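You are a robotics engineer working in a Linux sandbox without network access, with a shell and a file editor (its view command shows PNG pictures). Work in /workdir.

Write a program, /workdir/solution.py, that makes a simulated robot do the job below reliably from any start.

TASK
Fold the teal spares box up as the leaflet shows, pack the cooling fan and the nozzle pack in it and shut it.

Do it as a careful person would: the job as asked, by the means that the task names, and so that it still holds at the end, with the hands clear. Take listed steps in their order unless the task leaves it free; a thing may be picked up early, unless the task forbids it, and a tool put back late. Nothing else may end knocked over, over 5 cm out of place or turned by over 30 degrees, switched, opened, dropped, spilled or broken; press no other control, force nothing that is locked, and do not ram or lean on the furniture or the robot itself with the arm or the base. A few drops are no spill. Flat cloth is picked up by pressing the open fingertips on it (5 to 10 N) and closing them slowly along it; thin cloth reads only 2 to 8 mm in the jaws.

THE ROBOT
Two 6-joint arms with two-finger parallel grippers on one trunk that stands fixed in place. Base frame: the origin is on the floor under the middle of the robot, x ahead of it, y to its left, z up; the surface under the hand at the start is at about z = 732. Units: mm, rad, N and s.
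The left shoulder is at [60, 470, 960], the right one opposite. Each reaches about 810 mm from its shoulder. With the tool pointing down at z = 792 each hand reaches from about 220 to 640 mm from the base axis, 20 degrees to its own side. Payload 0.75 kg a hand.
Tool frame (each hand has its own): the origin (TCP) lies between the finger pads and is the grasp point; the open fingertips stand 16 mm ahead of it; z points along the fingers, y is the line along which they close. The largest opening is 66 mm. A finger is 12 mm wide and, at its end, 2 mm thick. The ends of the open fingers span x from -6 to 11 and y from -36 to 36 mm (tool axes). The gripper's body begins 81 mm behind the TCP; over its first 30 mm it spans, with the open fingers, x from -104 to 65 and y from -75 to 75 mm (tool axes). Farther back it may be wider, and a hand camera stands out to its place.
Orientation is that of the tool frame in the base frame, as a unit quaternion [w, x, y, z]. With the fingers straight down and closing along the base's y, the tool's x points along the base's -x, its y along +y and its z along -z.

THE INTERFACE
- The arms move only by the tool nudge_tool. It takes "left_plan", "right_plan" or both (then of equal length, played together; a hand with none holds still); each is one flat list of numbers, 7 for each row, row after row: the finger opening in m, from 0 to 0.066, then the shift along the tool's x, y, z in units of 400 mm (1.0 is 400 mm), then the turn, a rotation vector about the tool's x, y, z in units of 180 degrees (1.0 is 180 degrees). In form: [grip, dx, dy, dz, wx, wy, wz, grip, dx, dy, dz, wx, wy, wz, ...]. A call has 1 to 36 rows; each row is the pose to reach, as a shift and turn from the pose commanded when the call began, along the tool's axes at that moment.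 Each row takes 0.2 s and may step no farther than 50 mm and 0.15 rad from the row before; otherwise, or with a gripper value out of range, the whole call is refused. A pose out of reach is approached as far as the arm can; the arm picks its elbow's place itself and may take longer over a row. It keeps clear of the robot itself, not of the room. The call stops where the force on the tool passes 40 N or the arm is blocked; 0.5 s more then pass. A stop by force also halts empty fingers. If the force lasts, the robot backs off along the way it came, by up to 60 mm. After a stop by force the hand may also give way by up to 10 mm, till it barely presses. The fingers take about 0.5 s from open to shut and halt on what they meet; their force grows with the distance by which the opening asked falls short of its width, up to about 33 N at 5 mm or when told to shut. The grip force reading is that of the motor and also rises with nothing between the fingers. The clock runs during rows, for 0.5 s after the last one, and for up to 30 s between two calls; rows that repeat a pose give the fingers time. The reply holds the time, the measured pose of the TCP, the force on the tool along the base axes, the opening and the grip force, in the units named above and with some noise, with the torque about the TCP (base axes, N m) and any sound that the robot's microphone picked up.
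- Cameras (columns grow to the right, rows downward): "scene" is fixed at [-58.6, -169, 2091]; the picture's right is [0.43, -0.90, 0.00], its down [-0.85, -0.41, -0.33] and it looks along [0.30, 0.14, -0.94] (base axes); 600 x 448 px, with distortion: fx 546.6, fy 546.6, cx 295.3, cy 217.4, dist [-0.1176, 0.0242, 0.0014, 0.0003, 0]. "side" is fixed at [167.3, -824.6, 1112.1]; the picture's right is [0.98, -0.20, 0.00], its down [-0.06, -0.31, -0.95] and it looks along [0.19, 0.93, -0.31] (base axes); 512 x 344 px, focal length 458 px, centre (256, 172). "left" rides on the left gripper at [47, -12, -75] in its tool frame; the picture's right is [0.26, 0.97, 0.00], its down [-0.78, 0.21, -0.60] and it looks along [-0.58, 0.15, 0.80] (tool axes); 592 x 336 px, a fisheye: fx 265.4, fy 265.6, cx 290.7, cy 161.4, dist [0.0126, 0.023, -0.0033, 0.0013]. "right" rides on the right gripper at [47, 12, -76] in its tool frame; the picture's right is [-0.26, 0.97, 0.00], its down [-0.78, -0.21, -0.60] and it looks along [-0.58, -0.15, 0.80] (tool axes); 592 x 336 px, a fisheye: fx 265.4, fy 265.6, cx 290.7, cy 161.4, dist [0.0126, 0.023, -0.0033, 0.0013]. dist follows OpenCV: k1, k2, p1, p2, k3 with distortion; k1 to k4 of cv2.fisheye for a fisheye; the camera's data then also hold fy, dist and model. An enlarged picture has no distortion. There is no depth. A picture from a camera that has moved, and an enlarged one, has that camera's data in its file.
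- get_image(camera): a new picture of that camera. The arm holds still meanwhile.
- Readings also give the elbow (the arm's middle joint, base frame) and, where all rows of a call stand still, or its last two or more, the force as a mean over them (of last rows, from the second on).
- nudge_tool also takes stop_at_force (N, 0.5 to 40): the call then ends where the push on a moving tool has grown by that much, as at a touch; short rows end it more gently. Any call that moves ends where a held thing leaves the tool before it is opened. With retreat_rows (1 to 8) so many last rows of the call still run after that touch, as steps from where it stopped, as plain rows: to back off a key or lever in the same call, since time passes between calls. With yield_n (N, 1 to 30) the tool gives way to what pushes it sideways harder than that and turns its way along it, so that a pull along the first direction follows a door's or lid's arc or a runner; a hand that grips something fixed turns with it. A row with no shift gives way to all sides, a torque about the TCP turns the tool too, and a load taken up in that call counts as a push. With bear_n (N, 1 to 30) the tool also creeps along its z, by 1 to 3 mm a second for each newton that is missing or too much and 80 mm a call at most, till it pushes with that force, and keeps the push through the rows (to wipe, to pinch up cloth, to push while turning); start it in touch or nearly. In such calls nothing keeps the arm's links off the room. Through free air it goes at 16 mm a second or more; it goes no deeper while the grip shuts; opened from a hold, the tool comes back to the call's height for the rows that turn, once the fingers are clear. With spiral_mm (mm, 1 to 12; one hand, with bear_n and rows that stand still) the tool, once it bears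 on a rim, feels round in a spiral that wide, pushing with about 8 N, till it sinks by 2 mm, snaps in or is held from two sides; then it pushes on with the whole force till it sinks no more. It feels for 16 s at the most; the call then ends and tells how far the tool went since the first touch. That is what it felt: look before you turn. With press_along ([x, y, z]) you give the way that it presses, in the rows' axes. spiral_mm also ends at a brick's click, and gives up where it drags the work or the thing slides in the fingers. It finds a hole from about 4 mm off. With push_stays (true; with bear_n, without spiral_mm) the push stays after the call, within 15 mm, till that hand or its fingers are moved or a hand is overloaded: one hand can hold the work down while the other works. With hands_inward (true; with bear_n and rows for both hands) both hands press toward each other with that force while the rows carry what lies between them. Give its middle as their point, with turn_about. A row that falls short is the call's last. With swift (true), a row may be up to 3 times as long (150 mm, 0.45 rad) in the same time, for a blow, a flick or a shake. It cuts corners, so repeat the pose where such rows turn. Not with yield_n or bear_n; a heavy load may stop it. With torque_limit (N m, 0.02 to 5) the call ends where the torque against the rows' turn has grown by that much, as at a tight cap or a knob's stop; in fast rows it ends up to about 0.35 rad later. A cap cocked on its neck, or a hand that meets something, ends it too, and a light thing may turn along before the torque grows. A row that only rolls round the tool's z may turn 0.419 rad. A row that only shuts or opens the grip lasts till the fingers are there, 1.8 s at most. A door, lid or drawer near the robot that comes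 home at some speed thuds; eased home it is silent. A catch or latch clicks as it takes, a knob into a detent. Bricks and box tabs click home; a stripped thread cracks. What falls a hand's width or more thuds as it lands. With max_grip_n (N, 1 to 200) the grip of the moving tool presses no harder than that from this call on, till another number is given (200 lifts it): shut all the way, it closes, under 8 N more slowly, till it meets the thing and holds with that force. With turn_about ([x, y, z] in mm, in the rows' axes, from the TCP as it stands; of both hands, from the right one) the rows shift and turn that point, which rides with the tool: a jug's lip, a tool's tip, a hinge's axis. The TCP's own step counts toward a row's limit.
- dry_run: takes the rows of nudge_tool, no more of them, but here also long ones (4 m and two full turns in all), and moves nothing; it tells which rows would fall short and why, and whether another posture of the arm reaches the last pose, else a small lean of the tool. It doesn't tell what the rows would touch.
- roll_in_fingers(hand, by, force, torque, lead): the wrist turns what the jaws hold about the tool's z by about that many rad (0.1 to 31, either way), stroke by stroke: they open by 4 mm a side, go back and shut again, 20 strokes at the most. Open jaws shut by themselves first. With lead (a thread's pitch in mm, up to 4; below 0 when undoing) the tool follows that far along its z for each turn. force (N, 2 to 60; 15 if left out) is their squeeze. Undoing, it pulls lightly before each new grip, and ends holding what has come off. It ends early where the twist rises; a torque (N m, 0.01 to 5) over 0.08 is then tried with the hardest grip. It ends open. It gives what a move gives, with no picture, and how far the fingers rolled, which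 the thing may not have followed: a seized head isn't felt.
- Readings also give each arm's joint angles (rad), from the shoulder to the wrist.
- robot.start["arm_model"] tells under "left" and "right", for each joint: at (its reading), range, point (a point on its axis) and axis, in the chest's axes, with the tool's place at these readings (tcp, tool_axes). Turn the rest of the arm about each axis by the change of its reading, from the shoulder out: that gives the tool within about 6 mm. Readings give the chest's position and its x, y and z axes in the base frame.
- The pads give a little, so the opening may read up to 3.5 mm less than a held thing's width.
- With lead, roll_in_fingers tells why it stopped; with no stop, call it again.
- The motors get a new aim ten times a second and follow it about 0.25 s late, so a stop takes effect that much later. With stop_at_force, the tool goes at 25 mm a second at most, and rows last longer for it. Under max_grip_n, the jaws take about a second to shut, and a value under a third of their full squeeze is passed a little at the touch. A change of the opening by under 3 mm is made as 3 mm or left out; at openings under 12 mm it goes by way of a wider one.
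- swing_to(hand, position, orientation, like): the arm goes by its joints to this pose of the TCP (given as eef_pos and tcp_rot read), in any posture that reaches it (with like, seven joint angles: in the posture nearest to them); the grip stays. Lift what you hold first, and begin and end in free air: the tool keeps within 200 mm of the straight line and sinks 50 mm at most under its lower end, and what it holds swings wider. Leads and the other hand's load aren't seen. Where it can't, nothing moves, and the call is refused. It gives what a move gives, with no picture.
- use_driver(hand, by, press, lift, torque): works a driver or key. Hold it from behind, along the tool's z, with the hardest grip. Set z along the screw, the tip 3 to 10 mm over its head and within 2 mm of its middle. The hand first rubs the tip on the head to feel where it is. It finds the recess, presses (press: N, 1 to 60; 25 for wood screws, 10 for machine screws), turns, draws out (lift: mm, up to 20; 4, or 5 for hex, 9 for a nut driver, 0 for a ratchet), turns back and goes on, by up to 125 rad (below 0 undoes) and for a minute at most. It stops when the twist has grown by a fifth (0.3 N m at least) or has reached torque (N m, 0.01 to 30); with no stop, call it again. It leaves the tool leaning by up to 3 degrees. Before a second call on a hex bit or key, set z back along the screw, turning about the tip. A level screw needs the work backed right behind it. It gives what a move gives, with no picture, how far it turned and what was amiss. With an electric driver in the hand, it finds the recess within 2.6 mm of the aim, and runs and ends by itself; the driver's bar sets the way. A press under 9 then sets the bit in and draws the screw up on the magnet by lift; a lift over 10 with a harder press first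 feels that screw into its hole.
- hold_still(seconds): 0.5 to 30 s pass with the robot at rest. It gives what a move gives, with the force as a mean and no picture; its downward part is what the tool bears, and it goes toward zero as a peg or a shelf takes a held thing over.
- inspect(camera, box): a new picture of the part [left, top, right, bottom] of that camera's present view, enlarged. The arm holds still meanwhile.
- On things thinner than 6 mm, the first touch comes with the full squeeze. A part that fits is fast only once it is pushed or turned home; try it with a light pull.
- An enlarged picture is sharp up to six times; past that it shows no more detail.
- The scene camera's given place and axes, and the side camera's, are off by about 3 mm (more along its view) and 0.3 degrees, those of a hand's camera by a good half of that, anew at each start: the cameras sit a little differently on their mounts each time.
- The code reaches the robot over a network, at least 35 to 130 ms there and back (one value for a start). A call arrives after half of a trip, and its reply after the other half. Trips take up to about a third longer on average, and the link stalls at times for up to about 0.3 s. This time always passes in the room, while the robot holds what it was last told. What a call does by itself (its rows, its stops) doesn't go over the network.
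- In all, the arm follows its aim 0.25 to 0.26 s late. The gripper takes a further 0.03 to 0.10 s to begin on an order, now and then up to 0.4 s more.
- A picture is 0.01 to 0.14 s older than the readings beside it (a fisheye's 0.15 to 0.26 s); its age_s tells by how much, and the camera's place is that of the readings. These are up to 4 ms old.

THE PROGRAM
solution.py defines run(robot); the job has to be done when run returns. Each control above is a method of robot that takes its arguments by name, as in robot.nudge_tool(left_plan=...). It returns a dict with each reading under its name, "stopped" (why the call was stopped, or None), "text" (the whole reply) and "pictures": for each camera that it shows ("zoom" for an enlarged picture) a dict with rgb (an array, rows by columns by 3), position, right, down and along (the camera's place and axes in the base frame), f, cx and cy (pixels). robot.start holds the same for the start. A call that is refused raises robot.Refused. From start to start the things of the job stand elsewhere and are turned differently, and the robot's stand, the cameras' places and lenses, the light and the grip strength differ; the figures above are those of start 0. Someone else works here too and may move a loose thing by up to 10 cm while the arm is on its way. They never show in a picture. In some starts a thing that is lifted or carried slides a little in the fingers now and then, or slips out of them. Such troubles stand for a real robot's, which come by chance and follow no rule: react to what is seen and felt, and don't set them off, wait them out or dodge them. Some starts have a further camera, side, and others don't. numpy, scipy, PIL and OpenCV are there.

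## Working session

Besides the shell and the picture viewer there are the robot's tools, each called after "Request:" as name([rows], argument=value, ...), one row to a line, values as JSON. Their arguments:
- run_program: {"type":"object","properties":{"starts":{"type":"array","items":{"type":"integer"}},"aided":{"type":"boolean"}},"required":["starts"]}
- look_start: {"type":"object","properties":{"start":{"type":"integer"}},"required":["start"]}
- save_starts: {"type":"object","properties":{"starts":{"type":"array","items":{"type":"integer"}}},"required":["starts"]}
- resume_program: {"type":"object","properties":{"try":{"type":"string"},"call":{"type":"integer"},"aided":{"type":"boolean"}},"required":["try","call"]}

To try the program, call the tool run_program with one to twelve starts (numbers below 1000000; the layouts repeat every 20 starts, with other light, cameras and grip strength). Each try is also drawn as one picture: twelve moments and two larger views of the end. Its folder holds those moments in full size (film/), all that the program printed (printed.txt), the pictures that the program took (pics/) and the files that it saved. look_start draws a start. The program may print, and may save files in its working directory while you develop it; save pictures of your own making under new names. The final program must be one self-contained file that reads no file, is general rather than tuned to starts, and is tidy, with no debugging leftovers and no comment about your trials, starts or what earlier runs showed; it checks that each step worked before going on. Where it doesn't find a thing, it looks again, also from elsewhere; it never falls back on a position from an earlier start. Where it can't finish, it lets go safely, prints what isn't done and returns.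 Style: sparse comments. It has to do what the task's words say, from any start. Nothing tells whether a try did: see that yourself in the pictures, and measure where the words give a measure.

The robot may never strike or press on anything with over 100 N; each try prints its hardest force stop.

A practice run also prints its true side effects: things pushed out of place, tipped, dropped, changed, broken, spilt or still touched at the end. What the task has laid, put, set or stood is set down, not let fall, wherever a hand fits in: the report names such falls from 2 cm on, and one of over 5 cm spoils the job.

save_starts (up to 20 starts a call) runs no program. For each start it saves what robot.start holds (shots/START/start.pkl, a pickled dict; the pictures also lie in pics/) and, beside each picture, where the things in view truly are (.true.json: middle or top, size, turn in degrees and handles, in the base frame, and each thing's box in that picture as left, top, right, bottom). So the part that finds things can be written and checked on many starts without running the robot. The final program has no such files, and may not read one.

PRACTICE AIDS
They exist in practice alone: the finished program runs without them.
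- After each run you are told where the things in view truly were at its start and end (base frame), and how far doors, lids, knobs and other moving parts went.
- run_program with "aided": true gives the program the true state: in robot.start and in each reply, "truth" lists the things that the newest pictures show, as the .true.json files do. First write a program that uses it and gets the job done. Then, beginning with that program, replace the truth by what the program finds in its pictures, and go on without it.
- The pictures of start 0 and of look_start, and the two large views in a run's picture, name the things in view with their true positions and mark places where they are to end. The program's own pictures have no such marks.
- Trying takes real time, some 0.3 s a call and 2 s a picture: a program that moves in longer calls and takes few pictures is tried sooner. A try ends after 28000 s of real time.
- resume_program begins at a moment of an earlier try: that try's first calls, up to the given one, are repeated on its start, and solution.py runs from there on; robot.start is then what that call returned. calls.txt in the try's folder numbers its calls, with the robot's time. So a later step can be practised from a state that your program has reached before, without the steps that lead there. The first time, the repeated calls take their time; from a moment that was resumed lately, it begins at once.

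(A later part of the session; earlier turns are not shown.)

Request:
run_program(starts=[200,201,202,203,204,205,206,207,208,209], aided=true)

```text
start 200: the program ran to its end; ended at 868 s after 412 calls; force stops 0; side effects: none; picture: runs/064_start200/film.png
truly, at the start (base frame, mm): teal spares box middle [380.0, 132.0, 733.0], turned -21.0 degrees; cooling fan middle [591.0, 404.0, 742.0], turned -98.0 degrees; teal spares box inside top [380.0, 134.0, 735.0], turned -21.0 degrees; nozzle pack middle [360.0, -296.0, 741.0], turned -132.0 degrees; teal spares box inner wall middle [324.0, -15.0, 733.0], turned to -0.0 degrees (shut 90.0, open 0.0); teal spares box wall top middle [334.0, 12.0, 733.0], turned to -0.0 degrees (shut 90.0, open 0.0); teal spares box left lid wing middle [353.0, 350.0, 733.0], turned to 0.0 degrees (shut 90.0, open 0.0); teal spares box lid middle [447.0, 311.0, 733.0], turned to 0.0 degrees (shut 90.0, open 0.0); teal spares box front wall middle [345.0, 40.0, 733.0], turned to -0.0 degrees (shut 90.0, open 0.0); teal spares box right front ear middle [451.0, 1.0, 733.0], turned to -0.0 degrees (shut 90.0, open 0.0); teal spares box lid flap middle [478.0, 394.0, 733.0], turned to 0.0 degrees (shut 90.0, open 0.0); teal spares box back wall middle [414.0, 224.0, 733.0], turned to -0.0 degrees (shut 90.0, open 0.0); teal spares box left back ear middle [308.0, 263.0, 733.0], turned to 0.0 degrees (shut 90.0, open 0.0); teal spares box right lid wing middle [544.0, 278.0, 733.0], turned to 0.0 degrees (shut 90.0, open 0.0); teal spares box left front ear middle [239.0, 81.0, 733.0], turned to -0.0 degrees (shut 90.0, open 0.0); teal spares box right back ear middle [520.0, 184.0, 733.0], turned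 to 0.0 degrees (shut 90.0, open 0.0)
truly, at the end (base frame, mm): teal spares box middle [405.0, -8.0, 733.0], turned -2.0 degrees; cooling fan middle [374.0, 9.0, 745.0], turned -90.0 degrees; teal spares box inside top [405.0, -6.0, 735.0], turned -2.0 degrees; nozzle pack middle [428.0, -18.0, 744.0], turned -180.0 degrees; teal spares box left front ear middle [345.0, -74.0, 760.0], turned to 89.6 degrees (shut 90.0, open 0.0); teal spares box left back ear middle [351.0, 63.0, 760.0], turned to 90.3 degrees (shut 90.0, open 0.0); teal spares box left side middle [319.0, -4.0, 760.0], turned to 89.3 degrees (shut 90.0, open 0.0); teal spares box left lid wing middle [325.0, 0.0, 766.0], turned to 93.3 degrees (shut 90.0, open 0.0); teal spares box wall top middle [403.0, -76.0, 787.0], turned to 87.2 degrees (shut 90.0, open 0.0); teal spares box front wall middle [402.0, -79.0, 760.0], turned to 89.5 degrees (shut 90.0, open 0.0); teal spares box inner wall middle [403.0, -72.0, 761.0], turned to 92.0 degrees (shut 90.0, open 0.0); teal spares box lid flap middle [403.0, -68.0, 764.0], turned to 87.3 degrees (shut 90.0, open 0.0); teal spares box back wall middle [408.0, 65.0, 760.0], turned to 87.7 degrees (shut 90.0, open 0.0); stepper driver middle [390.0, -405.0, 752.0], turned -90.0 degrees; teal spares box lid middle [406.0, -1.0, 786.0], turned to 92.5 degrees (shut 90.0, open 0.0); stepper driver middle [390.0, -460.0, 752.0], turned 0.0 degrees
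truly, parts that move: teal spares box inner wall turns from 90 (shut) to 0 (open) degrees: -0 at the start, -0 to 115.3 on the way, 92 at the end; teal spares box wall top turns from 90 (shut) to 0 (open) degrees: -0 at the start, -0 to 89.2 on the way, 87.2 at the end; teal spares box left lid wing turns from 90 (shut) to 0 (open) degrees: 0 at the start, -0.8 to 157.5 on the way, 93.3 at the end; teal spares box lid turns from 90 (shut) to 0 (open) degrees: 0 at the start, -0.3 to 92.5 on the way, 92.5 at the end; teal spares box front wall turns from 90 (shut) to 0 (open) degrees: -0 at the start, -0.1 to 91.2 on the way, 89.5 at the end; teal spares box right front ear turns from 90 (shut) to 0 (open) degrees: -0 at the start, -8.3 to 161 on the way, 89.6 at the end; teal spares box lid flap turns from 90 (shut) to 0 (open) degrees: 0 at the start, -11.3 to 122 on the way, 87.3 at the end; teal spares box back wall turns from 90 (shut) to 0 (open) degrees: -0 at the start, -1.3 to 90.6 on the way, 87.7 at the end
done up to 19 real 1160

start 201: the program ran to its end; ended at 962 s after 447 calls; force stops 2, the hardest at 46 N; side effects: none; picture: runs/064_start201/film.png
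truly, at the start (base frame, mm): teal spares box middle [420.0, 202.0, 733.0], turned 160.0 degrees; cooling fan middle [477.0, 435.0, 742.0], turned 96.0 degrees; teal spares box inside top [420.0, 200.0, 735.0], turned 160.0 degrees; nozzle pack middle [483.0, -178.0, 741.0], turned -175.0 degrees; teal spares box lid flap middle [325.0, -61.0, 733.0], turned to 0.0 degrees (shut 90.0, open 0.0); teal spares box lid middle [355.0, 22.0, 733.0], turned to -0.0 degrees (shut 90.0, open 0.0); teal spares box left lid wing middle [450.0, -16.0, 733.0], turned to 0.0 degrees (shut 90.0, open 0.0); teal spares box right lid wing middle [258.0, 54.0, 733.0], turned to 0.0 degrees (shut 90.0, open 0.0); teal spares box back wall middle [387.0, 109.0, 733.0], turned to -0.0 degrees (shut 90.0, open 0.0); teal spares box right front ear middle [347.0, 332.0, 733.0], turned to -0.0 degrees (shut 90.0, open 0.0); teal spares box left back ear middle [493.0, 71.0, 733.0], turned to 0.0 degrees (shut 90.0, open 0.0); teal spares box right side middle [314.0, 240.0, 733.0], turned to -0.0 degrees (shut 90.0, open 0.0); teal spares box right back ear middle [281.0, 148.0, 733.0], turned to 0.0 degrees (shut 90.0, open 0.0); teal spares box front wall middle [454.0, 294.0, 733.0], turned to -0.0 degrees (shut 90.0, open 0.0); teal spares box wall top middle [464.0, 322.0, 733.0], turned to -0.0 degrees (shut 90.0, open 0.0); teal spares box inner wall middle [474.0, 350.0, 733.0], turned to -0.0 degrees (shut 90.0, open 0.0)
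truly, at the end (base frame, mm): teal spares box middle [402.0, 9.0, 733.0], turned -174.0 degrees; cooling fan middle [431.0, 15.0, 745.0], turned 91.0 degrees; teal spares box inside top [402.0, 8.0, 735.0], turned -174.0 degrees; nozzle pack middle [364.0, -10.0, 744.0], turned -179.0 degrees; teal spares box right front ear middle [337.0, 71.0, 760.0], turned to 89.6 degrees (shut 90.0, open 0.0); teal spares box right back ear middle [352.0, -64.0, 760.0], turned to 90.2 degrees (shut 90.0, open 0.0); teal spares box right side middle [316.0, 0.0, 760.0], turned to 89.4 degrees (shut 90.0, open 0.0); teal spares box right lid wing middle [321.0, -3.0, 767.0], turned to 90.2 degrees (shut 90.0, open 0.0); teal spares box wall top middle [395.0, 78.0, 787.0], turned to 86.4 degrees (shut 90.0, open 0.0); teal spares box front wall middle [394.0, 81.0, 760.0], turned to 89.5 degrees (shut 90.0, open 0.0); teal spares box inner wall middle [395.0, 74.0, 761.0], turned to 92.8 degrees (shut 90.0, open 0.0); teal spares box lid flap middle [395.0, 69.0, 765.0], turned to 87.5 degrees (shut 90.0, open 0.0); teal spares box back wall middle [410.0, -63.0, 760.0], turned to 87.7 degrees (shut 90.0, open 0.0); teal spares box lid middle [403.0, 2.0, 787.0], turned to 92.3 degrees (shut 90.0, open 0.0); stepper driver middle [440.0, -355.0, 752.0], turned -90.0 degrees
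truly, parts that move: teal spares box lid flap turns from 90 (shut) to 0 (open) degrees: 0 at the start, -10 to 127.9 on the way, 87.5 at the end; teal spares box lid turns from 90 (shut) to 0 (open) degrees: -0 at the start, -2.6 to 92.3 on the way, 92.3 at the end; teal spares box left lid wing turns from 90 (shut) to 0 (open) degrees: 0 at the start, 0 to 158.8 on the way, 94.2 at the end; teal spares box right lid wing turns from 90 (shut) to 0 (open) degrees: 0 at the start, -0.4 to 153 on the way, 90.2 at the end; teal spares box back wall turns from 90 (shut) to 0 (open) degrees: -0 at the start, -0.6 to 90.6 on the way, 87.7 at the end; teal spares box right front ear turns from 90 (shut) to 0 (open) degrees: -0 at the start, -10.5 to 163.3 on the way, 89.6 at the end; teal spares box left back ear turns from 90 (shut) to 0 (open) degrees: 0 at the start, -7.1 to 161.3 on the way, 93.3 at the end; teal spares box right side turns from 90 (shut) to 0 (open) degrees: -0 at the start, -0 to 139.7 on the way, 89.4 at the end
Could not fold up the near side: stopped in row 4 (left hand): the force on the tool passed its limit at 46 N (the readings are from after the stop); the commanded pose is now the measured one, the near side is at -0 degrees.
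Could not fold up the near side: stopped in row 4 (left hand): the force on the tool passed its limit at 40 N (the readings are from after the stop); the commanded pose is now the measured one, the near side is at -0 degrees.
done up to 19 real 1224

start 202: the program ran to its end; ended at 827 s after 388 calls; force stops 0; side effects: none; picture: runs/064_start202/film.png
truly, at the start (base frame, mm): teal spares box middle [429.0, 133.0, 733.0], turned -169.0 degrees; cooling fan middle [371.0, 354.0, 742.0], turned -167.0 degrees; teal spares box inside top [429.0, 131.0, 735.0], turned -169.0 degrees; nozzle pack middle [579.0, -296.0, 741.0], turned 151.0 degrees; teal spares box inner wall middle [398.0, 287.0, 733.0], turned to -0.0 degrees (shut 90.0, open 0.0); teal spares box wall top middle [404.0, 258.0, 733.0], turned to -0.0 degrees (shut 90.0, open 0.0); teal spares box right lid wing middle [366.0, -78.0, 733.0], turned to 0.0 degrees (shut 90.0, open 0.0); teal spares box left front ear middle [521.0, 250.0, 733.0], turned to -0.0 degrees (shut 90.0, open 0.0); teal spares box front wall middle [410.0, 229.0, 733.0], turned to -0.0 degrees (shut 90.0, open 0.0); teal spares box right back ear middle [336.0, 15.0, 733.0], turned to 0.0 degrees (shut 90.0, open 0.0); teal spares box lid middle [465.0, -55.0, 733.0], turned to 0.0 degrees (shut 90.0, open 0.0); teal spares box back wall middle [447.0, 36.0, 733.0], turned to -0.0 degrees (shut 90.0, open 0.0); teal spares box lid flap middle [482.0, -142.0, 733.0], turned to 0.0 degrees (shut 90.0, open 0.0); teal spares box left side middle [540.0, 154.0, 733.0], turned to -0.0 degrees (shut 90.0, open 0.0); teal spares box right front ear middle [299.0, 207.0, 733.0], turned to -0.0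 degrees (shut 90.0, open 0.0); teal spares box right side middle [317.0, 111.0, 733.0], turned to -0.0 degrees (shut 90.0, open 0.0)
truly, at the end (base frame, mm): teal spares box middle [403.0, 13.0, 733.0], turned -177.0 degrees; cooling fan middle [428.0, 24.0, 745.0], turned 2.0 degrees; teal spares box inside top [403.0, 11.0, 735.0], turned -177.0 degrees; nozzle pack middle [364.0, -6.0, 744.0], turned -179.0 degrees; teal spares box right front ear middle [342.0, 78.0, 760.0], turned to 89.6 degrees (shut 90.0, open 0.0); teal spares box right back ear middle [350.0, -58.0, 760.0], turned to 91.2 degrees (shut 90.0, open 0.0); teal spares box right side middle [317.0, 8.0, 760.0], turned to 89.4 degrees (shut 90.0, open 0.0); teal spares box right lid wing middle [322.0, 4.0, 766.0], turned to 90.9 degrees (shut 90.0, open 0.0); teal spares box wall top middle [399.0, 82.0, 787.0], turned to 87.2 degrees (shut 90.0, open 0.0); teal spares box front wall middle [399.0, 85.0, 760.0], turned to 89.5 degrees (shut 90.0, open 0.0); teal spares box inner wall middle [400.0, 78.0, 761.0], turned to 92.0 degrees (shut 90.0, open 0.0); teal spares box lid flap middle [400.0, 73.0, 764.0], turned to 87.3 degrees (shut 90.0, open 0.0); teal spares box back wall middle [408.0, -59.0, 760.0], turned to 87.8 degrees (shut 90.0, open 0.0); teal spares box lid middle [404.0, 6.0, 786.0], turned to 92.5 degrees (shut 90.0, open 0.0)
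truly, parts that move: teal spares box inner wall turns from 90 (shut) to 0 (open) degrees: -0 at the start, -0 to 113.9 on the way, 92 at the end; teal spares box wall top turns from 90 (shut) to 0 (open) degrees: -0 at the start, -0 to 89.3 on the way, 87.2 at the end; teal spares box right lid wing turns from 90 (shut) to 0 (open) degrees: 0 at the start, 0 to 155.8 on the way, 90.9 at the end; teal spares box left front ear turns from 90 (shut) to 0 (open) degrees: -0 at the start, -7.1 to 161.7 on the way, 89.6 at the end; teal spares box front wall turns from 90 (shut) to 0 (open) degrees: -0 at the start, -0.1 to 90.8 on the way, 89.5 at the end; teal spares box right back ear turns from 90 (shut) to 0 (open) degrees: 0 at the start, -13.1 to 163.9 on the way, 91.2 at the end; teal spares box lid turns from 90 (shut) to 0 (open) degrees: 0 at the start, -1.5 to 92.5 on the way, 92.5 at the end; teal spares box back wall turns from 90 (shut) to 0 (open) degrees: -0 at the start, -1.2 to 90.7 on the way, 87.8 at the end
done up to 19 real 1069

start 203: the program ran to its end; ended at 876 s after 412 calls; force stops 0; side effects: none; picture: runs/064_start203/film.png
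truly, at the start (base frame, mm): teal spares box middle [358.0, 30.0, 733.0], turned -150.0 degrees; cooling fan middle [471.0, 310.0, 742.0], turned -88.0 degrees; teal spares box inside top [359.0, 28.0, 735.0], turned -150.0 degrees; nozzle pack middle [316.0, -356.0, 741.0], turned -140.0 degrees; teal spares box front wall middle [310.0, 115.0, 733.0], turned to -0.0 degrees (shut 90.0, open 0.0); teal spares box wall top middle [295.0, 141.0, 733.0], turned to -0.0 degrees (shut 90.0, open 0.0); teal spares box inner wall middle [280.0, 166.0, 733.0], turned to -0.0 degrees (shut 90.0, open 0.0); teal spares box left front ear middle [408.0, 170.0, 733.0], turned to -0.0 degrees (shut 90.0, open 0.0); teal spares box left side middle [457.0, 86.0, 733.0], turned to -0.0 degrees (shut 90.0, open 0.0); teal spares box right back ear middle [309.0, -111.0, 733.0], turned to 0.0 degrees (shut 90.0, open 0.0); teal spares box right lid wing middle [366.0, -190.0, 733.0], turned to 0.0 degrees (shut 90.0, open 0.0); teal spares box right front ear middle [212.0, 58.0, 733.0], turned to -0.0 degrees (shut 90.0, open 0.0); teal spares box right side middle [260.0, -27.0, 733.0], turned to -0.0 degrees (shut 90.0, open 0.0); teal spares box lid middle [453.0, -137.0, 733.0], turned to -0.0 degrees (shut 90.0, open 0.0); teal spares box back wall middle [407.0, -56.0, 733.0], turned to -0.0 degrees (shut 90.0, open 0.0); teal spares box left back ear middle [505.0, 1.0, 733.0], turned to 0.0 degrees (shut 90.0, open 0.0)
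truly, at the end (base frame, mm): teal spares box middle [417.0, 9.0, 733.0], turned -174.0 degrees; cooling fan middle [436.0, 20.0, 745.0], turned -89.0 degrees; teal spares box inside top [417.0, 7.0, 735.0], turned -174.0 degrees; nozzle pack middle [379.0, -11.0, 744.0], turned 180.0 degrees; teal spares box right front ear middle [352.0, 71.0, 760.0], turned to 89.6 degrees (shut 90.0, open 0.0); teal spares box right back ear middle [367.0, -65.0, 760.0], turned to 90.8 degrees (shut 90.0, open 0.0); teal spares box right side middle [330.0, 0.0, 760.0], turned to 89.3 degrees (shut 90.0, open 0.0); teal spares box right lid wing middle [335.0, -4.0, 766.0], turned to 89.4 degrees (shut 90.0, open 0.0); teal spares box wall top middle [409.0, 77.0, 787.0], turned to 84.6 degrees (shut 90.0, open 0.0); teal spares box front wall middle [409.0, 80.0, 760.0], turned to 89.5 degrees (shut 90.0, open 0.0); teal spares box inner wall middle [410.0, 73.0, 761.0], turned to 94.6 degrees (shut 90.0, open 0.0); teal spares box lid flap middle [410.0, 69.0, 764.0], turned to 87.3 degrees (shut 90.0, open 0.0); teal spares box back wall middle [424.0, -63.0, 760.0], turned to 87.8 degrees (shut 90.0, open 0.0); teal spares box lid middle [417.0, 2.0, 786.0], turned to 92.5 degrees (shut 90.0, open 0.0); stepper driver middle [390.0, -455.0, 752.0], turned -90.0 degrees
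truly, parts that move: teal spares box front wall turns from 90 (shut) to 0 (open) degrees: -0 at the start, -0.1 to 91.3 on the way, 89.5 at the end; teal spares box wall top turns from 90 (shut) to 0 (open) degrees: -0 at the start, -0 to 86.6 on the way, 84.6 at the end; teal spares box inner wall turns from 90 (shut) to 0 (open) degrees: -0 at the start, -0 to 116.9 on the way, 94.6 at the end; teal spares box left front ear turns from 90 (shut) to 0 (open) degrees: -0 at the start, -10.7 to 166.6 on the way, 89.6 at the end; teal spares box left side turns from 90 (shut) to 0 (open) degrees: -0 at the start, -0 to 139.9 on the way, 91 at the end; teal spares box right back ear turns from 90 (shut) to 0 (open) degrees: 0 at the start, -11.3 to 163.1 on the way, 90.8 at the end; teal spares box right lid wing turns from 90 (shut) to 0 (open) degrees: 0 at the start, -0.2 to 150.8 on the way, 89.4 at the end; teal spares box right front ear turns from 90 (shut) to 0 (open) degrees: -0 at the start, -11.3 to 162.2 on the way, 89.6 at the end
done up to 19 real 1193

start 204: the program ran to its end; ended at 900 s after 405 calls; force stops 0; side effects: none; picture: runs/064_start204/film.png
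truly, at the start (base frame, mm): teal spares box middle [427.0, 193.0, 733.0], turned 153.0 degrees; cooling fan middle [377.0, 451.0, 742.0], turned 96.0 degrees; teal spares box inside top [426.0, 191.0, 735.0], turned 153.0 degrees; nozzle pack middle [418.0, -183.0, 741.0], turned 45.0 degrees; teal spares box lid middle [340.0, 22.0, 733.0], turned to -0.0 degrees (shut 90.0, open 0.0); teal spares box right lid wing middle [248.0, 66.0, 733.0], turned to 0.0 degrees (shut 90.0, open 0.0); teal spares box lid flap middle [300.0, -56.0, 733.0], turned to 0.0 degrees (shut 90.0, open 0.0); teal spares box back wall middle [382.0, 105.0, 733.0], turned to -0.0 degrees (shut 90.0, open 0.0); teal spares box right back ear middle [282.0, 157.0, 733.0], turned to 0.0 degrees (shut 90.0, open 0.0); teal spares box left lid wing middle [429.0, -27.0, 733.0], turned to 0.0 degrees (shut 90.0, open 0.0); teal spares box right front ear middle [371.0, 331.0, 733.0], turned to -0.0 degrees (shut 90.0, open 0.0); teal spares box left back ear middle [483.0, 54.0, 733.0], turned to 0.0 degrees (shut 90.0, open 0.0); teal spares box right side middle [326.0, 244.0, 733.0], turned to -0.0 degrees (shut 90.0, open 0.0); teal spares box wall top middle [486.0, 307.0, 733.0], turned to -0.0 degrees (shut 90.0, open 0.0); teal spares box inner wall middle [499.0, 333.0, 733.0], turned to -0.0 degrees (shut 90.0, open 0.0); teal spares box front wall middle [472.0, 280.0, 733.0], turned to -0.0 degrees (shut 90.0, open 0.0)
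truly, at the end (base frame, mm): teal spares box middle [403.0, 15.0, 733.0], turned -175.0 degrees; cooling fan middle [427.0, 29.0, 745.0], turned 95.0 degrees; teal spares box inside top [403.0, 13.0, 735.0], turned -175.0 degrees; nozzle pack middle [365.0, -3.0, 744.0], turned 0.0 degrees; teal spares box right front ear middle [340.0, 78.0, 760.0], turned to 89.6 degrees (shut 90.0, open 0.0); teal spares box right back ear middle [352.0, -57.0, 760.0], turned to 91.7 degrees (shut 90.0, open 0.0); teal spares box right side middle [317.0, 7.0, 760.0], turned to 89.6 degrees (shut 90.0, open 0.0); teal spares box right lid wing middle [324.0, 4.0, 764.0], turned to 94.3 degrees (shut 90.0, open 0.0); teal spares box wall top middle [397.0, 83.0, 787.0], turned to 86.7 degrees (shut 90.0, open 0.0); stepper driver middle [390.0, -355.0, 752.0], turned -90.0 degrees; teal spares box front wall middle [397.0, 87.0, 760.0], turned to 89.5 degrees (shut 90.0, open 0.0); teal spares box inner wall middle [398.0, 80.0, 761.0], turned to 92.5 degrees (shut 90.0, open 0.0); teal spares box lid flap middle [398.0, 75.0, 759.0], turned to 85.5 degrees (shut 90.0, open 0.0); stepper driver middle [390.0, -410.0, 752.0], turned 0.0 degrees; teal spares box back wall middle [410.0, -57.0, 760.0], turned to 87.9 degrees (shut 90.0, open 0.0); teal spares box lid middle [404.0, 8.0, 784.0], turned to 94.3 degrees (shut 90.0, open 0.0)
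truly, parts that move: teal spares box lid turns from 90 (shut) to 0 (open) degrees: -0 at the start, -2 to 94.3 on the way, 94.3 at the end; teal spares box right lid wing turns from 90 (shut) to 0 (open) degrees: 0 at the start, 0 to 159 on the way, 94.3 at the end; teal spares box lid flap turns from 90 (shut) to 0 (open) degrees: 0 at the start, -10.3 to 119.4 on the way, 85.5 at the end; teal spares box back wall turns from 90 (shut) to 0 (open) degrees: -0 at the start, -1 to 90.6 on the way, 87.9 at the end; teal spares box right back ear turns from 90 (shut) to 0 (open) degrees: 0 at the start, -12.5 to 162.1 on the way, 91.7 at the end; teal spares box left lid wing turns from 90 (shut) to 0 (open) degrees: 0 at the start, 0 to 158.1 on the way, 93.8 at the end; teal spares box right front ear turns from 90 (shut) to 0 (open) degrees: -0 at the start, -12.5 to 162 on the way, 89.6 at the end; teal spares box left back ear turns from 90 (shut) to 0 (open) degrees: 0 at the start, -9.9 to 160.6 on the way, 93.6 at the end
Could not pack the cooling fan: the cooling fan is not in the grip.
done up to 19 real 1134

start 205: the program ran to its end; ended at 849 s after 399 calls; force stops 0; side effects: none; picture: runs/064_start205/film.png
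truly, at the start (base frame, mm): teal spares box middle [450.0, 42.0, 733.0], turned -6.0 degrees; cooling fan middle [367.0, 396.0, 742.0], turned -39.0 degrees; teal spares box inside top [451.0, 43.0, 735.0], turned -6.0 degrees; nozzle pack middle [548.0, -338.0, 741.0], turned -62.0 degrees; teal spares box lid middle [469.0, 232.0, 733.0], turned to 0.0 degrees (shut 90.0, open 0.0); teal spares box left lid wing middle [368.0, 245.0, 733.0], turned to 0.0 degrees (shut 90.0, open 0.0); teal spares box back wall middle [460.0, 140.0, 733.0], turned to -0.0 degrees (shut 90.0, open 0.0); teal spares box lid flap middle [478.0, 320.0, 733.0], turned to 0.0 degrees (shut 90.0, open 0.0); teal spares box left back ear middle [348.0, 150.0, 733.0], turned to 0.0 degrees (shut 90.0, open 0.0); teal spares box right lid wing middle [571.0, 225.0, 733.0], turned to 0.0 degrees (shut 90.0, open 0.0); teal spares box left front ear middle [328.0, -44.0, 733.0], turned to -0.0 degrees (shut 90.0, open 0.0); teal spares box inner wall middle [435.0, -115.0, 733.0], turned to -0.0 degrees (shut 90.0, open 0.0); teal spares box wall top middle [438.0, -86.0, 733.0], turned to -0.0 degrees (shut 90.0, open 0.0); teal spares box right back ear middle [572.0, 128.0, 733.0], turned to 0.0 degrees (shut 90.0, open 0.0); teal spares box front wall middle [441.0, -56.0, 733.0], turned to -0.0 degrees (shut 90.0, open 0.0); teal spares box left side middle [338.0, 53.0, 733.0], turned to -0.0 degrees (shut 90.0, open 0.0)
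truly, at the end (base frame, mm): teal spares box middle [406.0, -8.0, 733.0], turned -6.0 degrees; cooling fan middle [366.0, 10.0, 745.0], turned 5.0 degrees; teal spares box inside top [406.0, -7.0, 735.0], turned -6.0 degrees; nozzle pack middle [426.0, -18.0, 744.0], turned 178.0 degrees; teal spares box left front ear middle [342.0, -71.0, 760.0], turned to 89.6 degrees (shut 90.0, open 0.0); teal spares box left back ear middle [356.0, 65.0, 760.0], turned to 89.5 degrees (shut 90.0, open 0.0); teal spares box left lid wing middle [324.0, 4.0, 766.0], turned to 88.2 degrees (shut 90.0, open 0.0); teal spares box left side middle [320.0, 0.0, 760.0], turned to 89.3 degrees (shut 90.0, open 0.0); teal spares box wall top middle [399.0, -77.0, 787.0], turned to 86.7 degrees (shut 90.0, open 0.0); teal spares box front wall middle [399.0, -80.0, 760.0], turned to 89.5 degrees (shut 90.0, open 0.0); teal spares box inner wall middle [400.0, -73.0, 761.0], turned to 92.5 degrees (shut 90.0, open 0.0); teal spares box lid flap middle [400.0, -68.0, 764.0], turned to 87.1 degrees (shut 90.0, open 0.0); teal spares box back wall middle [413.0, 64.0, 760.0], turned to 87.6 degrees (shut 90.0, open 0.0); teal spares box lid middle [407.0, -1.0, 786.0], turned to 92.6 degrees (shut 90.0, open 0.0)
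truly, parts that move: teal spares box lid turns from 90 (shut) to 0 (open) degrees: 0 at the start, -2.7 to 92.6 on the way, 92.6 at the end; teal spares box left lid wing turns from 90 (shut) to 0 (open) degrees: 0 at the start, -0.1 to 155 on the way, 88.2 at the end; teal spares box back wall turns from 90 (shut) to 0 (open) degrees: -0 at the start, -1.4 to 90.6 on the way, 87.6 at the end; teal spares box lid flap turns from 90 (shut) to 0 (open) degrees: 0 at the start, -9.8 to 110.2 on the way, 87.1 at the end; teal spares box left back ear turns from 90 (shut) to 0 (open) degrees: 0 at the start, -14.4 to 162.6 on the way, 89.5 at the end; teal spares box right lid wing turns from 90 (shut) to 0 (open) degrees: 0 at the start, -0.3 to 159.2 on the way, 93.5 at the end; teal spares box left front ear turns from 90 (shut) to 0 (open) degrees: -0 at the start, -14.4 to 161.9 on the way, 89.6 at the end; teal spares box inner wall turns from 90 (shut) to 0 (open) degrees: -0 at the start, -0 to 117.7 on the way, 92.5 at the end
done up to 19 real 1149

start 206: the program ran to its end; ended at 893 s after 406 calls; force stops 0; side effects: none; picture: runs/064_start206/film.png
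truly, at the start (base frame, mm): teal spares box middle [407.0, 111.0, 733.0], turned 146.0 degrees; cooling fan middle [409.0, 360.0, 742.0], turned 99.0 degrees; teal spares box inside top [406.0, 110.0, 735.0], turned 146.0 degrees; nozzle pack middle [479.0, -149.0, 741.0], turned -84.0 degrees; teal spares box right front ear middle [367.0, 255.0, 733.0], turned to -0.0 degrees (shut 90.0, open 0.0); teal spares box right side middle [313.0, 174.0, 733.0], turned to -0.0 degrees (shut 90.0, open 0.0); teal spares box lid middle [300.0, -47.0, 733.0], turned to -0.0 degrees (shut 90.0, open 0.0); teal spares box front wall middle [462.0, 193.0, 733.0], turned to -0.0 degrees (shut 90.0, open 0.0); teal spares box wall top middle [478.0, 218.0, 733.0], turned to -0.0 degrees (shut 90.0, open 0.0); teal spares box inner wall middle [495.0, 242.0, 733.0], turned to -0.0 degrees (shut 90.0, open 0.0); teal spares box lid flap middle [251.0, -121.0, 733.0], turned to 0.0 degrees (shut 90.0, open 0.0); teal spares box right lid wing middle [214.0, 7.0, 733.0], turned to 0.0 degrees (shut 90.0, open 0.0); teal spares box back wall middle [352.0, 30.0, 733.0], turned to -0.0 degrees (shut 90.0, open 0.0); teal spares box left lid wing middle [383.0, -107.0, 733.0], turned to 0.0 degrees (shut 90.0, open 0.0); teal spares box right back ear middle [258.0, 93.0, 733.0], turned to 0.0 degrees (shut 90.0, open 0.0); teal spares box left back ear middle [446.0, -33.0, 733.0], turned to 0.0 degrees (shut 90.0, open 0.0)
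truly, at the end (base frame, mm): teal spares box middle [406.0, 13.0, 733.0], turned -176.0 degrees; cooling fan middle [431.0, 22.0, 745.0], turned 90.0 degrees; teal spares box inside top [406.0, 11.0, 735.0], turned -176.0 degrees; nozzle pack middle [366.0, -5.0, 744.0], turned 180.0 degrees; teal spares box right front ear middle [344.0, 77.0, 760.0], turned to 89.6 degrees (shut 90.0, open 0.0); teal spares box right back ear middle [354.0, -59.0, 760.0], turned to 90.3 degrees (shut 90.0, open 0.0); teal spares box right side middle [319.0, 7.0, 760.0], turned to 89.3 degrees (shut 90.0, open 0.0); teal spares box right lid wing middle [325.0, 3.0, 766.0], turned to 92.2 degrees (shut 90.0, open 0.0); teal spares box wall top middle [401.0, 81.0, 787.0], turned to 87.8 degrees (shut 90.0, open 0.0); teal spares box front wall middle [401.0, 85.0, 760.0], turned to 89.5 degrees (shut 90.0, open 0.0); teal spares box inner wall middle [401.0, 78.0, 761.0], turned to 91.4 degrees (shut 90.0, open 0.0); teal spares box lid flap middle [401.0, 73.0, 764.0], turned to 87.3 degrees (shut 90.0, open 0.0); teal spares box back wall middle [411.0, -59.0, 760.0], turned to 87.7 degrees (shut 90.0, open 0.0); teal spares box lid middle [406.0, 6.0, 786.0], turned to 92.5 degrees (shut 90.0, open 0.0); stepper driver middle [390.0, -455.0, 752.0], turned -90.0 degrees
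truly, parts that move: teal spares box right front ear turns from 90 (shut) to 0 (open) degrees: -0 at the start, -12.5 to 162.4 on the way, 89.6 at the end; teal spares box right side turns from 90 (shut) to 0 (open) degrees: -0 at the start, -0 to 140.7 on the way, 89.3 at the end; teal spares box lid turns from 90 (shut) to 0 (open) degrees: -0 at the start, -0.6 to 92.5 on the way, 92.5 at the end; teal spares box front wall turns from 90 (shut) to 0 (open) degrees: -0 at the start, -0.1 to 91.2 on the way, 89.5 at the end; teal spares box wall top turns from 90 (shut) to 0 (open) degrees: -0 at the start, -0 to 89.2 on the way, 87.8 at the end; teal spares box inner wall turns from 90 (shut) to 0 (open) degrees: -0 at the start, -0 to 111 on the way, 91.4 at the end; teal spares box lid flap turns from 90 (shut) to 0 (open) degrees: 0 at the start, -10 to 126.9 on the way, 87.3 at the end; teal spares box right lid wing turns from 90 (shut) to 0 (open) degrees: 0 at the start, -0.1 to 158.5 on the way, 92.2 at the end
Could not make room for the blank beside the nozzle pack: the nozzle pack is not in the grip.
done up to 19 real 1158

start 207: the program ran to its end; ended at 857 s after 403 calls; force stops 0; side effects: none; picture: runs/064_start207/film.png
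truly, at the start (base frame, mm): teal spares box middle [398.0, 86.0, 733.0], turned -168.0 degrees; cooling fan middle [388.0, 345.0, 742.0], turned 99.0 degrees; teal spares box inside top [398.0, 84.0, 735.0], turned -168.0 degrees; nozzle pack middle [584.0, -213.0, 741.0], turned -108.0 degrees; teal spares box right back ear middle [307.0, -33.0, 733.0], turned to 0.0 degrees (shut 90.0, open 0.0); teal spares box right lid wing middle [337.0, -125.0, 733.0], turned to 0.0 degrees (shut 90.0, open 0.0); teal spares box back wall middle [418.0, -11.0, 733.0], turned to -0.0 degrees (shut 90.0, open 0.0); teal spares box right front ear middle [268.0, 158.0, 733.0], turned to -0.0 degrees (shut 90.0, open 0.0); teal spares box front wall middle [378.0, 182.0, 733.0], turned to -0.0 degrees (shut 90.0, open 0.0); teal spares box wall top middle [372.0, 211.0, 733.0], turned to -0.0 degrees (shut 90.0, open 0.0); teal spares box lid middle [436.0, -102.0, 733.0], turned to -0.0 degrees (shut 90.0, open 0.0); teal spares box inner wall middle [366.0, 240.0, 733.0], turned to -0.0 degrees (shut 90.0, open 0.0); teal spares box right side middle [287.0, 63.0, 733.0], turned to -0.0 degrees (shut 90.0, open 0.0); teal spares box lid flap middle [454.0, -188.0, 733.0], turned to 0.0 degrees (shut 90.0, open 0.0); teal spares box left front ear middle [489.0, 204.0, 733.0], turned to -0.0 degrees (shut 90.0, open 0.0); teal spares box left back ear middle [528.0, 13.0, 733.0], turned to 0.0 degrees (shut 90.0, open 0.0)
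truly, at the end (base frame, mm): teal spares box middle [400.0, 6.0, 733.0], turned -177.0 degrees; cooling fan middle [423.0, 15.0, 745.0], turned 178.0 degrees; teal spares box inside top [401.0, 4.0, 735.0], turned -177.0 degrees; nozzle pack middle [362.0, -14.0, 744.0], turned 180.0 degrees; teal spares box right front ear middle [339.0, 71.0, 760.0], turned to 89.6 degrees (shut 90.0, open 0.0); teal spares box right side middle [314.0, 1.0, 760.0], turned to 89.5 degrees (shut 90.0, open 0.0); teal spares box right back ear middle [347.0, -64.0, 760.0], turned to 92.3 degrees (shut 90.0, open 0.0); teal spares box right lid wing middle [320.0, -3.0, 765.0], turned to 93.1 degrees (shut 90.0, open 0.0); teal spares box wall top middle [397.0, 75.0, 787.0], turned to 89.6 degrees (shut 90.0, open 0.0); teal spares box front wall middle [396.0, 78.0, 760.0], turned to 89.5 degrees (shut 90.0, open 0.0); teal spares box inner wall middle [397.0, 71.0, 760.0], turned to 90.7 degrees (shut 90.0, open 0.0); teal spares box lid flap middle [397.0, 67.0, 762.0], turned to 85.5 degrees (shut 90.0, open 0.0); teal spares box back wall middle [405.0, -66.0, 760.0], turned to 88.0 degrees (shut 90.0, open 0.0); teal spares box lid middle [401.0, -1.0, 785.0], turned to 93.2 degrees (shut 90.0, open 0.0)
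truly, parts that move: teal spares box right back ear turns from 90 (shut) to 0 (open) degrees: 0 at the start, -10.6 to 162.6 on the way, 92.3 at the end; teal spares box right lid wing turns from 90 (shut) to 0 (open) degrees: 0 at the start, -0.5 to 157 on the way, 93.1 at the end; teal spares box back wall turns from 90 (shut) to 0 (open) degrees: -0 at the start, -1.2 to 90.7 on the way, 88 at the end; teal spares box right front ear turns from 90 (shut) to 0 (open) degrees: -0 at the start, -10.6 to 161.7 on the way, 89.6 at the end; teal spares box front wall turns from 90 (shut) to 0 (open) degrees: -0 at the start, -0.1 to 91.2 on the way, 89.5 at the end; teal spares box wall top turns from 90 (shut) to 0 (open) degrees: -0 at the start, -0 to 90.1 on the way, 89.6 at the end; teal spares box lid turns from 90 (shut) to 0 (open) degrees: -0 at the start, -2 to 93.2 on the way, 93.2 at the end; teal spares box inner wall turns from 90 (shut) to 0 (open) degrees: -0 at the start, -0 to 110.6 on the way, 90.7 at the end
done up to 19 real 1100

start 208: the program ran to its end; ended at 926 s after 440 calls; force stops 0; side effects: none; picture: runs/064_start208/film.png
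truly, at the start (base frame, mm): teal spares box middle [469.0, 98.0, 733.0], turned 166.0 degrees; cooling fan middle [530.0, 335.0, 742.0], turned -164.0 degrees; teal spares box inside top [469.0, 96.0, 735.0], turned 166.0 degrees; nozzle pack middle [487.0, -253.0, 741.0], turned -101.0 degrees; teal spares box right front ear middle [382.0, 219.0, 733.0], turned to -0.0 degrees (shut 90.0, open 0.0); teal spares box right side middle [359.0, 124.0, 733.0], turned to -0.0 degrees (shut 90.0, open 0.0); teal spares box wall top middle [499.0, 222.0, 733.0], turned to -0.0 degrees (shut 90.0, open 0.0); teal spares box inner wall middle [506.0, 251.0, 733.0], turned to -0.0 degrees (shut 90.0, open 0.0); teal spares box front wall middle [492.0, 193.0, 733.0], turned to -0.0 degrees (shut 90.0, open 0.0); teal spares box right lid wing middle [324.0, -67.0, 733.0], turned to 0.0 degrees (shut 90.0, open 0.0); teal spares box lid middle [424.0, -88.0, 733.0], turned to -0.0 degrees (shut 90.0, open 0.0); teal spares box lid flap middle [404.0, -174.0, 733.0], turned to 0.0 degrees (shut 90.0, open 0.0); teal spares box right back ear middle [336.0, 29.0, 733.0], turned to 0.0 degrees (shut 90.0, open 0.0); teal spares box back wall middle [446.0, 2.0, 733.0], turned to -0.0 degrees (shut 90.0, open 0.0); teal spares box left front ear middle [602.0, 166.0, 733.0], turned to -0.0 degrees (shut 90.0, open 0.0); teal spares box left lid wing middle [523.0, -115.0, 733.0], turned to 0.0 degrees (shut 90.0, open 0.0)
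truly, at the end (base frame, mm): teal spares box middle [404.0, 8.0, 733.0], turned -176.0 degrees; cooling fan middle [429.0, 19.0, 745.0], turned -89.0 degrees; teal spares box inside top [404.0, 6.0, 735.0], turned -176.0 degrees; nozzle pack middle [365.0, -12.0, 744.0], turned 180.0 degrees; teal spares box right front ear middle [341.0, 71.0, 760.0], turned to 89.6 degrees (shut 90.0, open 0.0); teal spares box right back ear middle [352.0, -65.0, 760.0], turned to 90.6 degrees (shut 90.0, open 0.0); teal spares box right side middle [317.0, 1.0, 760.0], turned to 89.4 degrees (shut 90.0, open 0.0); teal spares box right lid wing middle [322.0, -3.0, 766.0], turned to 89.7 degrees (shut 90.0, open 0.0); teal spares box wall top middle [399.0, 76.0, 787.0], turned to 88.2 degrees (shut 90.0, open 0.0); teal spares box front wall middle [398.0, 79.0, 760.0], turned to 89.5 degrees (shut 90.0, open 0.0); teal spares box inner wall middle [399.0, 72.0, 761.0], turned to 91.0 degrees (shut 90.0, open 0.0); teal spares box lid flap middle [399.0, 68.0, 763.0], turned to 87.1 degrees (shut 90.0, open 0.0); teal spares box back wall middle [409.0, -65.0, 760.0], turned to 87.7 degrees (shut 90.0, open 0.0); teal spares box lid middle [404.0, 1.0, 786.0], turned to 92.7 degrees (shut 90.0, open 0.0); stepper driver middle [390.0, -455.0, 752.0], turned -90.0 degrees
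truly, parts that move: teal spares box right front ear turns from 90 (shut) to 0 (open) degrees: -0 at the start, -14.3 to 162 on the way, 89.6 at the end; teal spares box right side turns from 90 (shut) to 0 (open) degrees: -0 at the start, -0 to 141.6 on the way, 89.4 at the end; teal spares box wall top turns from 90 (shut) to 0 (open) degrees: -0 at the start, -0 to 90.2 on the way, 88.2 at the end; teal spares box inner wall turns from 90 (shut) to 0 (open) degrees: -0 at the start, -0 to 114.8 on the way, 91 at the end; teal spares box front wall turns from 90 (shut) to 0 (open) degrees: -0 at the start, -0.1 to 91.2 on the way, 89.5 at the end; teal spares box right lid wing turns from 90 (shut) to 0 (open) degrees: 0 at the start, 0 to 151.6 on the way, 89.7 at the end; teal spares box lid turns from 90 (shut) to 0 (open) degrees: -0 at the start, -2.6 to 92.7 on the way, 92.7 at the end; teal spares box lid flap turns from 90 (shut) to 0 (open) degrees: 0 at the start, -9.8 to 119.9 on the way, 87.1 at the end
Could not raise the front wall: the front wall is at 2 degrees.
done up to 19 real 1188

start 209: the program ran to its end; ended at 897 s after 414 calls; force stops 0; side effects: none; picture: runs/064_start209/film.png
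truly, at the start (base frame, mm): teal spares box middle [472.0, 101.0, 733.0], turned 141.0 degrees; cooling fan middle [464.0, 339.0, 742.0], turned 86.0 degrees; teal spares box inside top [471.0, 100.0, 735.0], turned 141.0 degrees; nozzle pack middle [543.0, -302.0, 741.0], turned -29.0 degrees; teal spares box lid flap middle [296.0, -116.0, 733.0], turned to 0.0 degrees (shut 90.0, open 0.0); teal spares box lid middle [352.0, -47.0, 733.0], turned to -0.0 degrees (shut 90.0, open 0.0); teal spares box right lid wing middle [270.0, 14.0, 733.0], turned to 0.0 degrees (shut 90.0, open 0.0); teal spares box right front ear middle [445.0, 248.0, 733.0], turned to -0.0 degrees (shut 90.0, open 0.0); teal spares box left lid wing middle [429.0, -114.0, 733.0], turned to 0.0 degrees (shut 90.0, open 0.0); teal spares box back wall middle [410.0, 25.0, 733.0], turned to -0.0 degrees (shut 90.0, open 0.0); teal spares box right side middle [384.0, 172.0, 733.0], turned to -0.0 degrees (shut 90.0, open 0.0); teal spares box right back ear middle [323.0, 96.0, 733.0], turned to 0.0 degrees (shut 90.0, open 0.0); teal spares box front wall middle [533.0, 178.0, 733.0], turned to -0.0 degrees (shut 90.0, open 0.0); teal spares box left back ear middle [499.0, -45.0, 733.0], turned to 0.0 degrees (shut 90.0, open 0.0); teal spares box wall top middle [552.0, 201.0, 733.0], turned to -0.0 degrees (shut 90.0, open 0.0); teal spares box inner wall middle [571.0, 224.0, 733.0], turned to -0.0 degrees (shut 90.0, open 0.0)
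truly, at the end (base frame, mm): teal spares box middle [410.0, 6.0, 733.0], turned -172.0 degrees; cooling fan middle [429.0, 19.0, 745.0], turned 92.0 degrees; teal spares box inside top [410.0, 4.0, 735.0], turned -172.0 degrees; nozzle pack middle [373.0, -16.0, 744.0], turned 3.0 degrees; teal spares box right front ear middle [343.0, 65.0, 760.0], turned to 89.6 degrees (shut 90.0, open 0.0); teal spares box right back ear middle [363.0, -69.0, 760.0], turned to 91.6 degrees (shut 90.0, open 0.0); teal spares box right lid wing middle [330.0, -10.0, 766.0], turned to 92.6 degrees (shut 90.0, open 0.0); teal spares box right side middle [324.0, -7.0, 760.0], turned to 89.3 degrees (shut 90.0, open 0.0); teal spares box wall top middle [400.0, 74.0, 787.0], turned to 88.0 degrees (shut 90.0, open 0.0); teal spares box front wall middle [399.0, 77.0, 760.0], turned to 89.5 degrees (shut 90.0, open 0.0); teal spares box inner wall middle [400.0, 70.0, 761.0], turned to 91.2 degrees (shut 90.0, open 0.0); teal spares box lid flap middle [401.0, 66.0, 764.0], turned to 87.5 degrees (shut 90.0, open 0.0); teal spares box back wall middle [420.0, -66.0, 760.0], turned to 87.8 degrees (shut 90.0, open 0.0); teal spares box lid middle [411.0, -1.0, 786.0], turned to 92.3 degrees (shut 90.0, open 0.0)
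truly, parts that move: teal spares box lid flap turns from 90 (shut) to 0 (open) degrees: 0 at the start, -9.6 to 133.2 on the way, 87.5 at the end; teal spares box lid turns from 90 (shut) to 0 (open) degrees: -0 at the start, -2.7 to 92.3 on the way, 92.3 at the end; teal spares box right lid wing turns from 90 (shut) to 0 (open) degrees: 0 at the start, 0 to 158.4 on the way, 92.6 at the end; teal spares box right front ear turns from 90 (shut) to 0 (open) degrees: -0 at the start, -14.8 to 162.5 on the way, 89.6 at the end; teal spares box left lid wing turns from 90 (shut) to 0 (open) degrees: 0 at the start, 0 to 156.6 on the way, 91.3 at the end; teal spares box back wall turns from 90 (shut) to 0 (open) degrees: -0 at the start, -1.1 to 90.6 on the way, 87.8 at the end; teal spares box right side turns from 90 (shut) to 0 (open) degrees: -0 at the start, -1.3 to 141.8 on the way, 89.3 at the end; teal spares box right back ear turns from 90 (shut) to 0 (open) degrees: 0 at the start, -14.8 to 161 on the way, 91.6 at the end
Could not fold the near wing: the near wing is at 85 degrees.
done up to 19 real 1206
```

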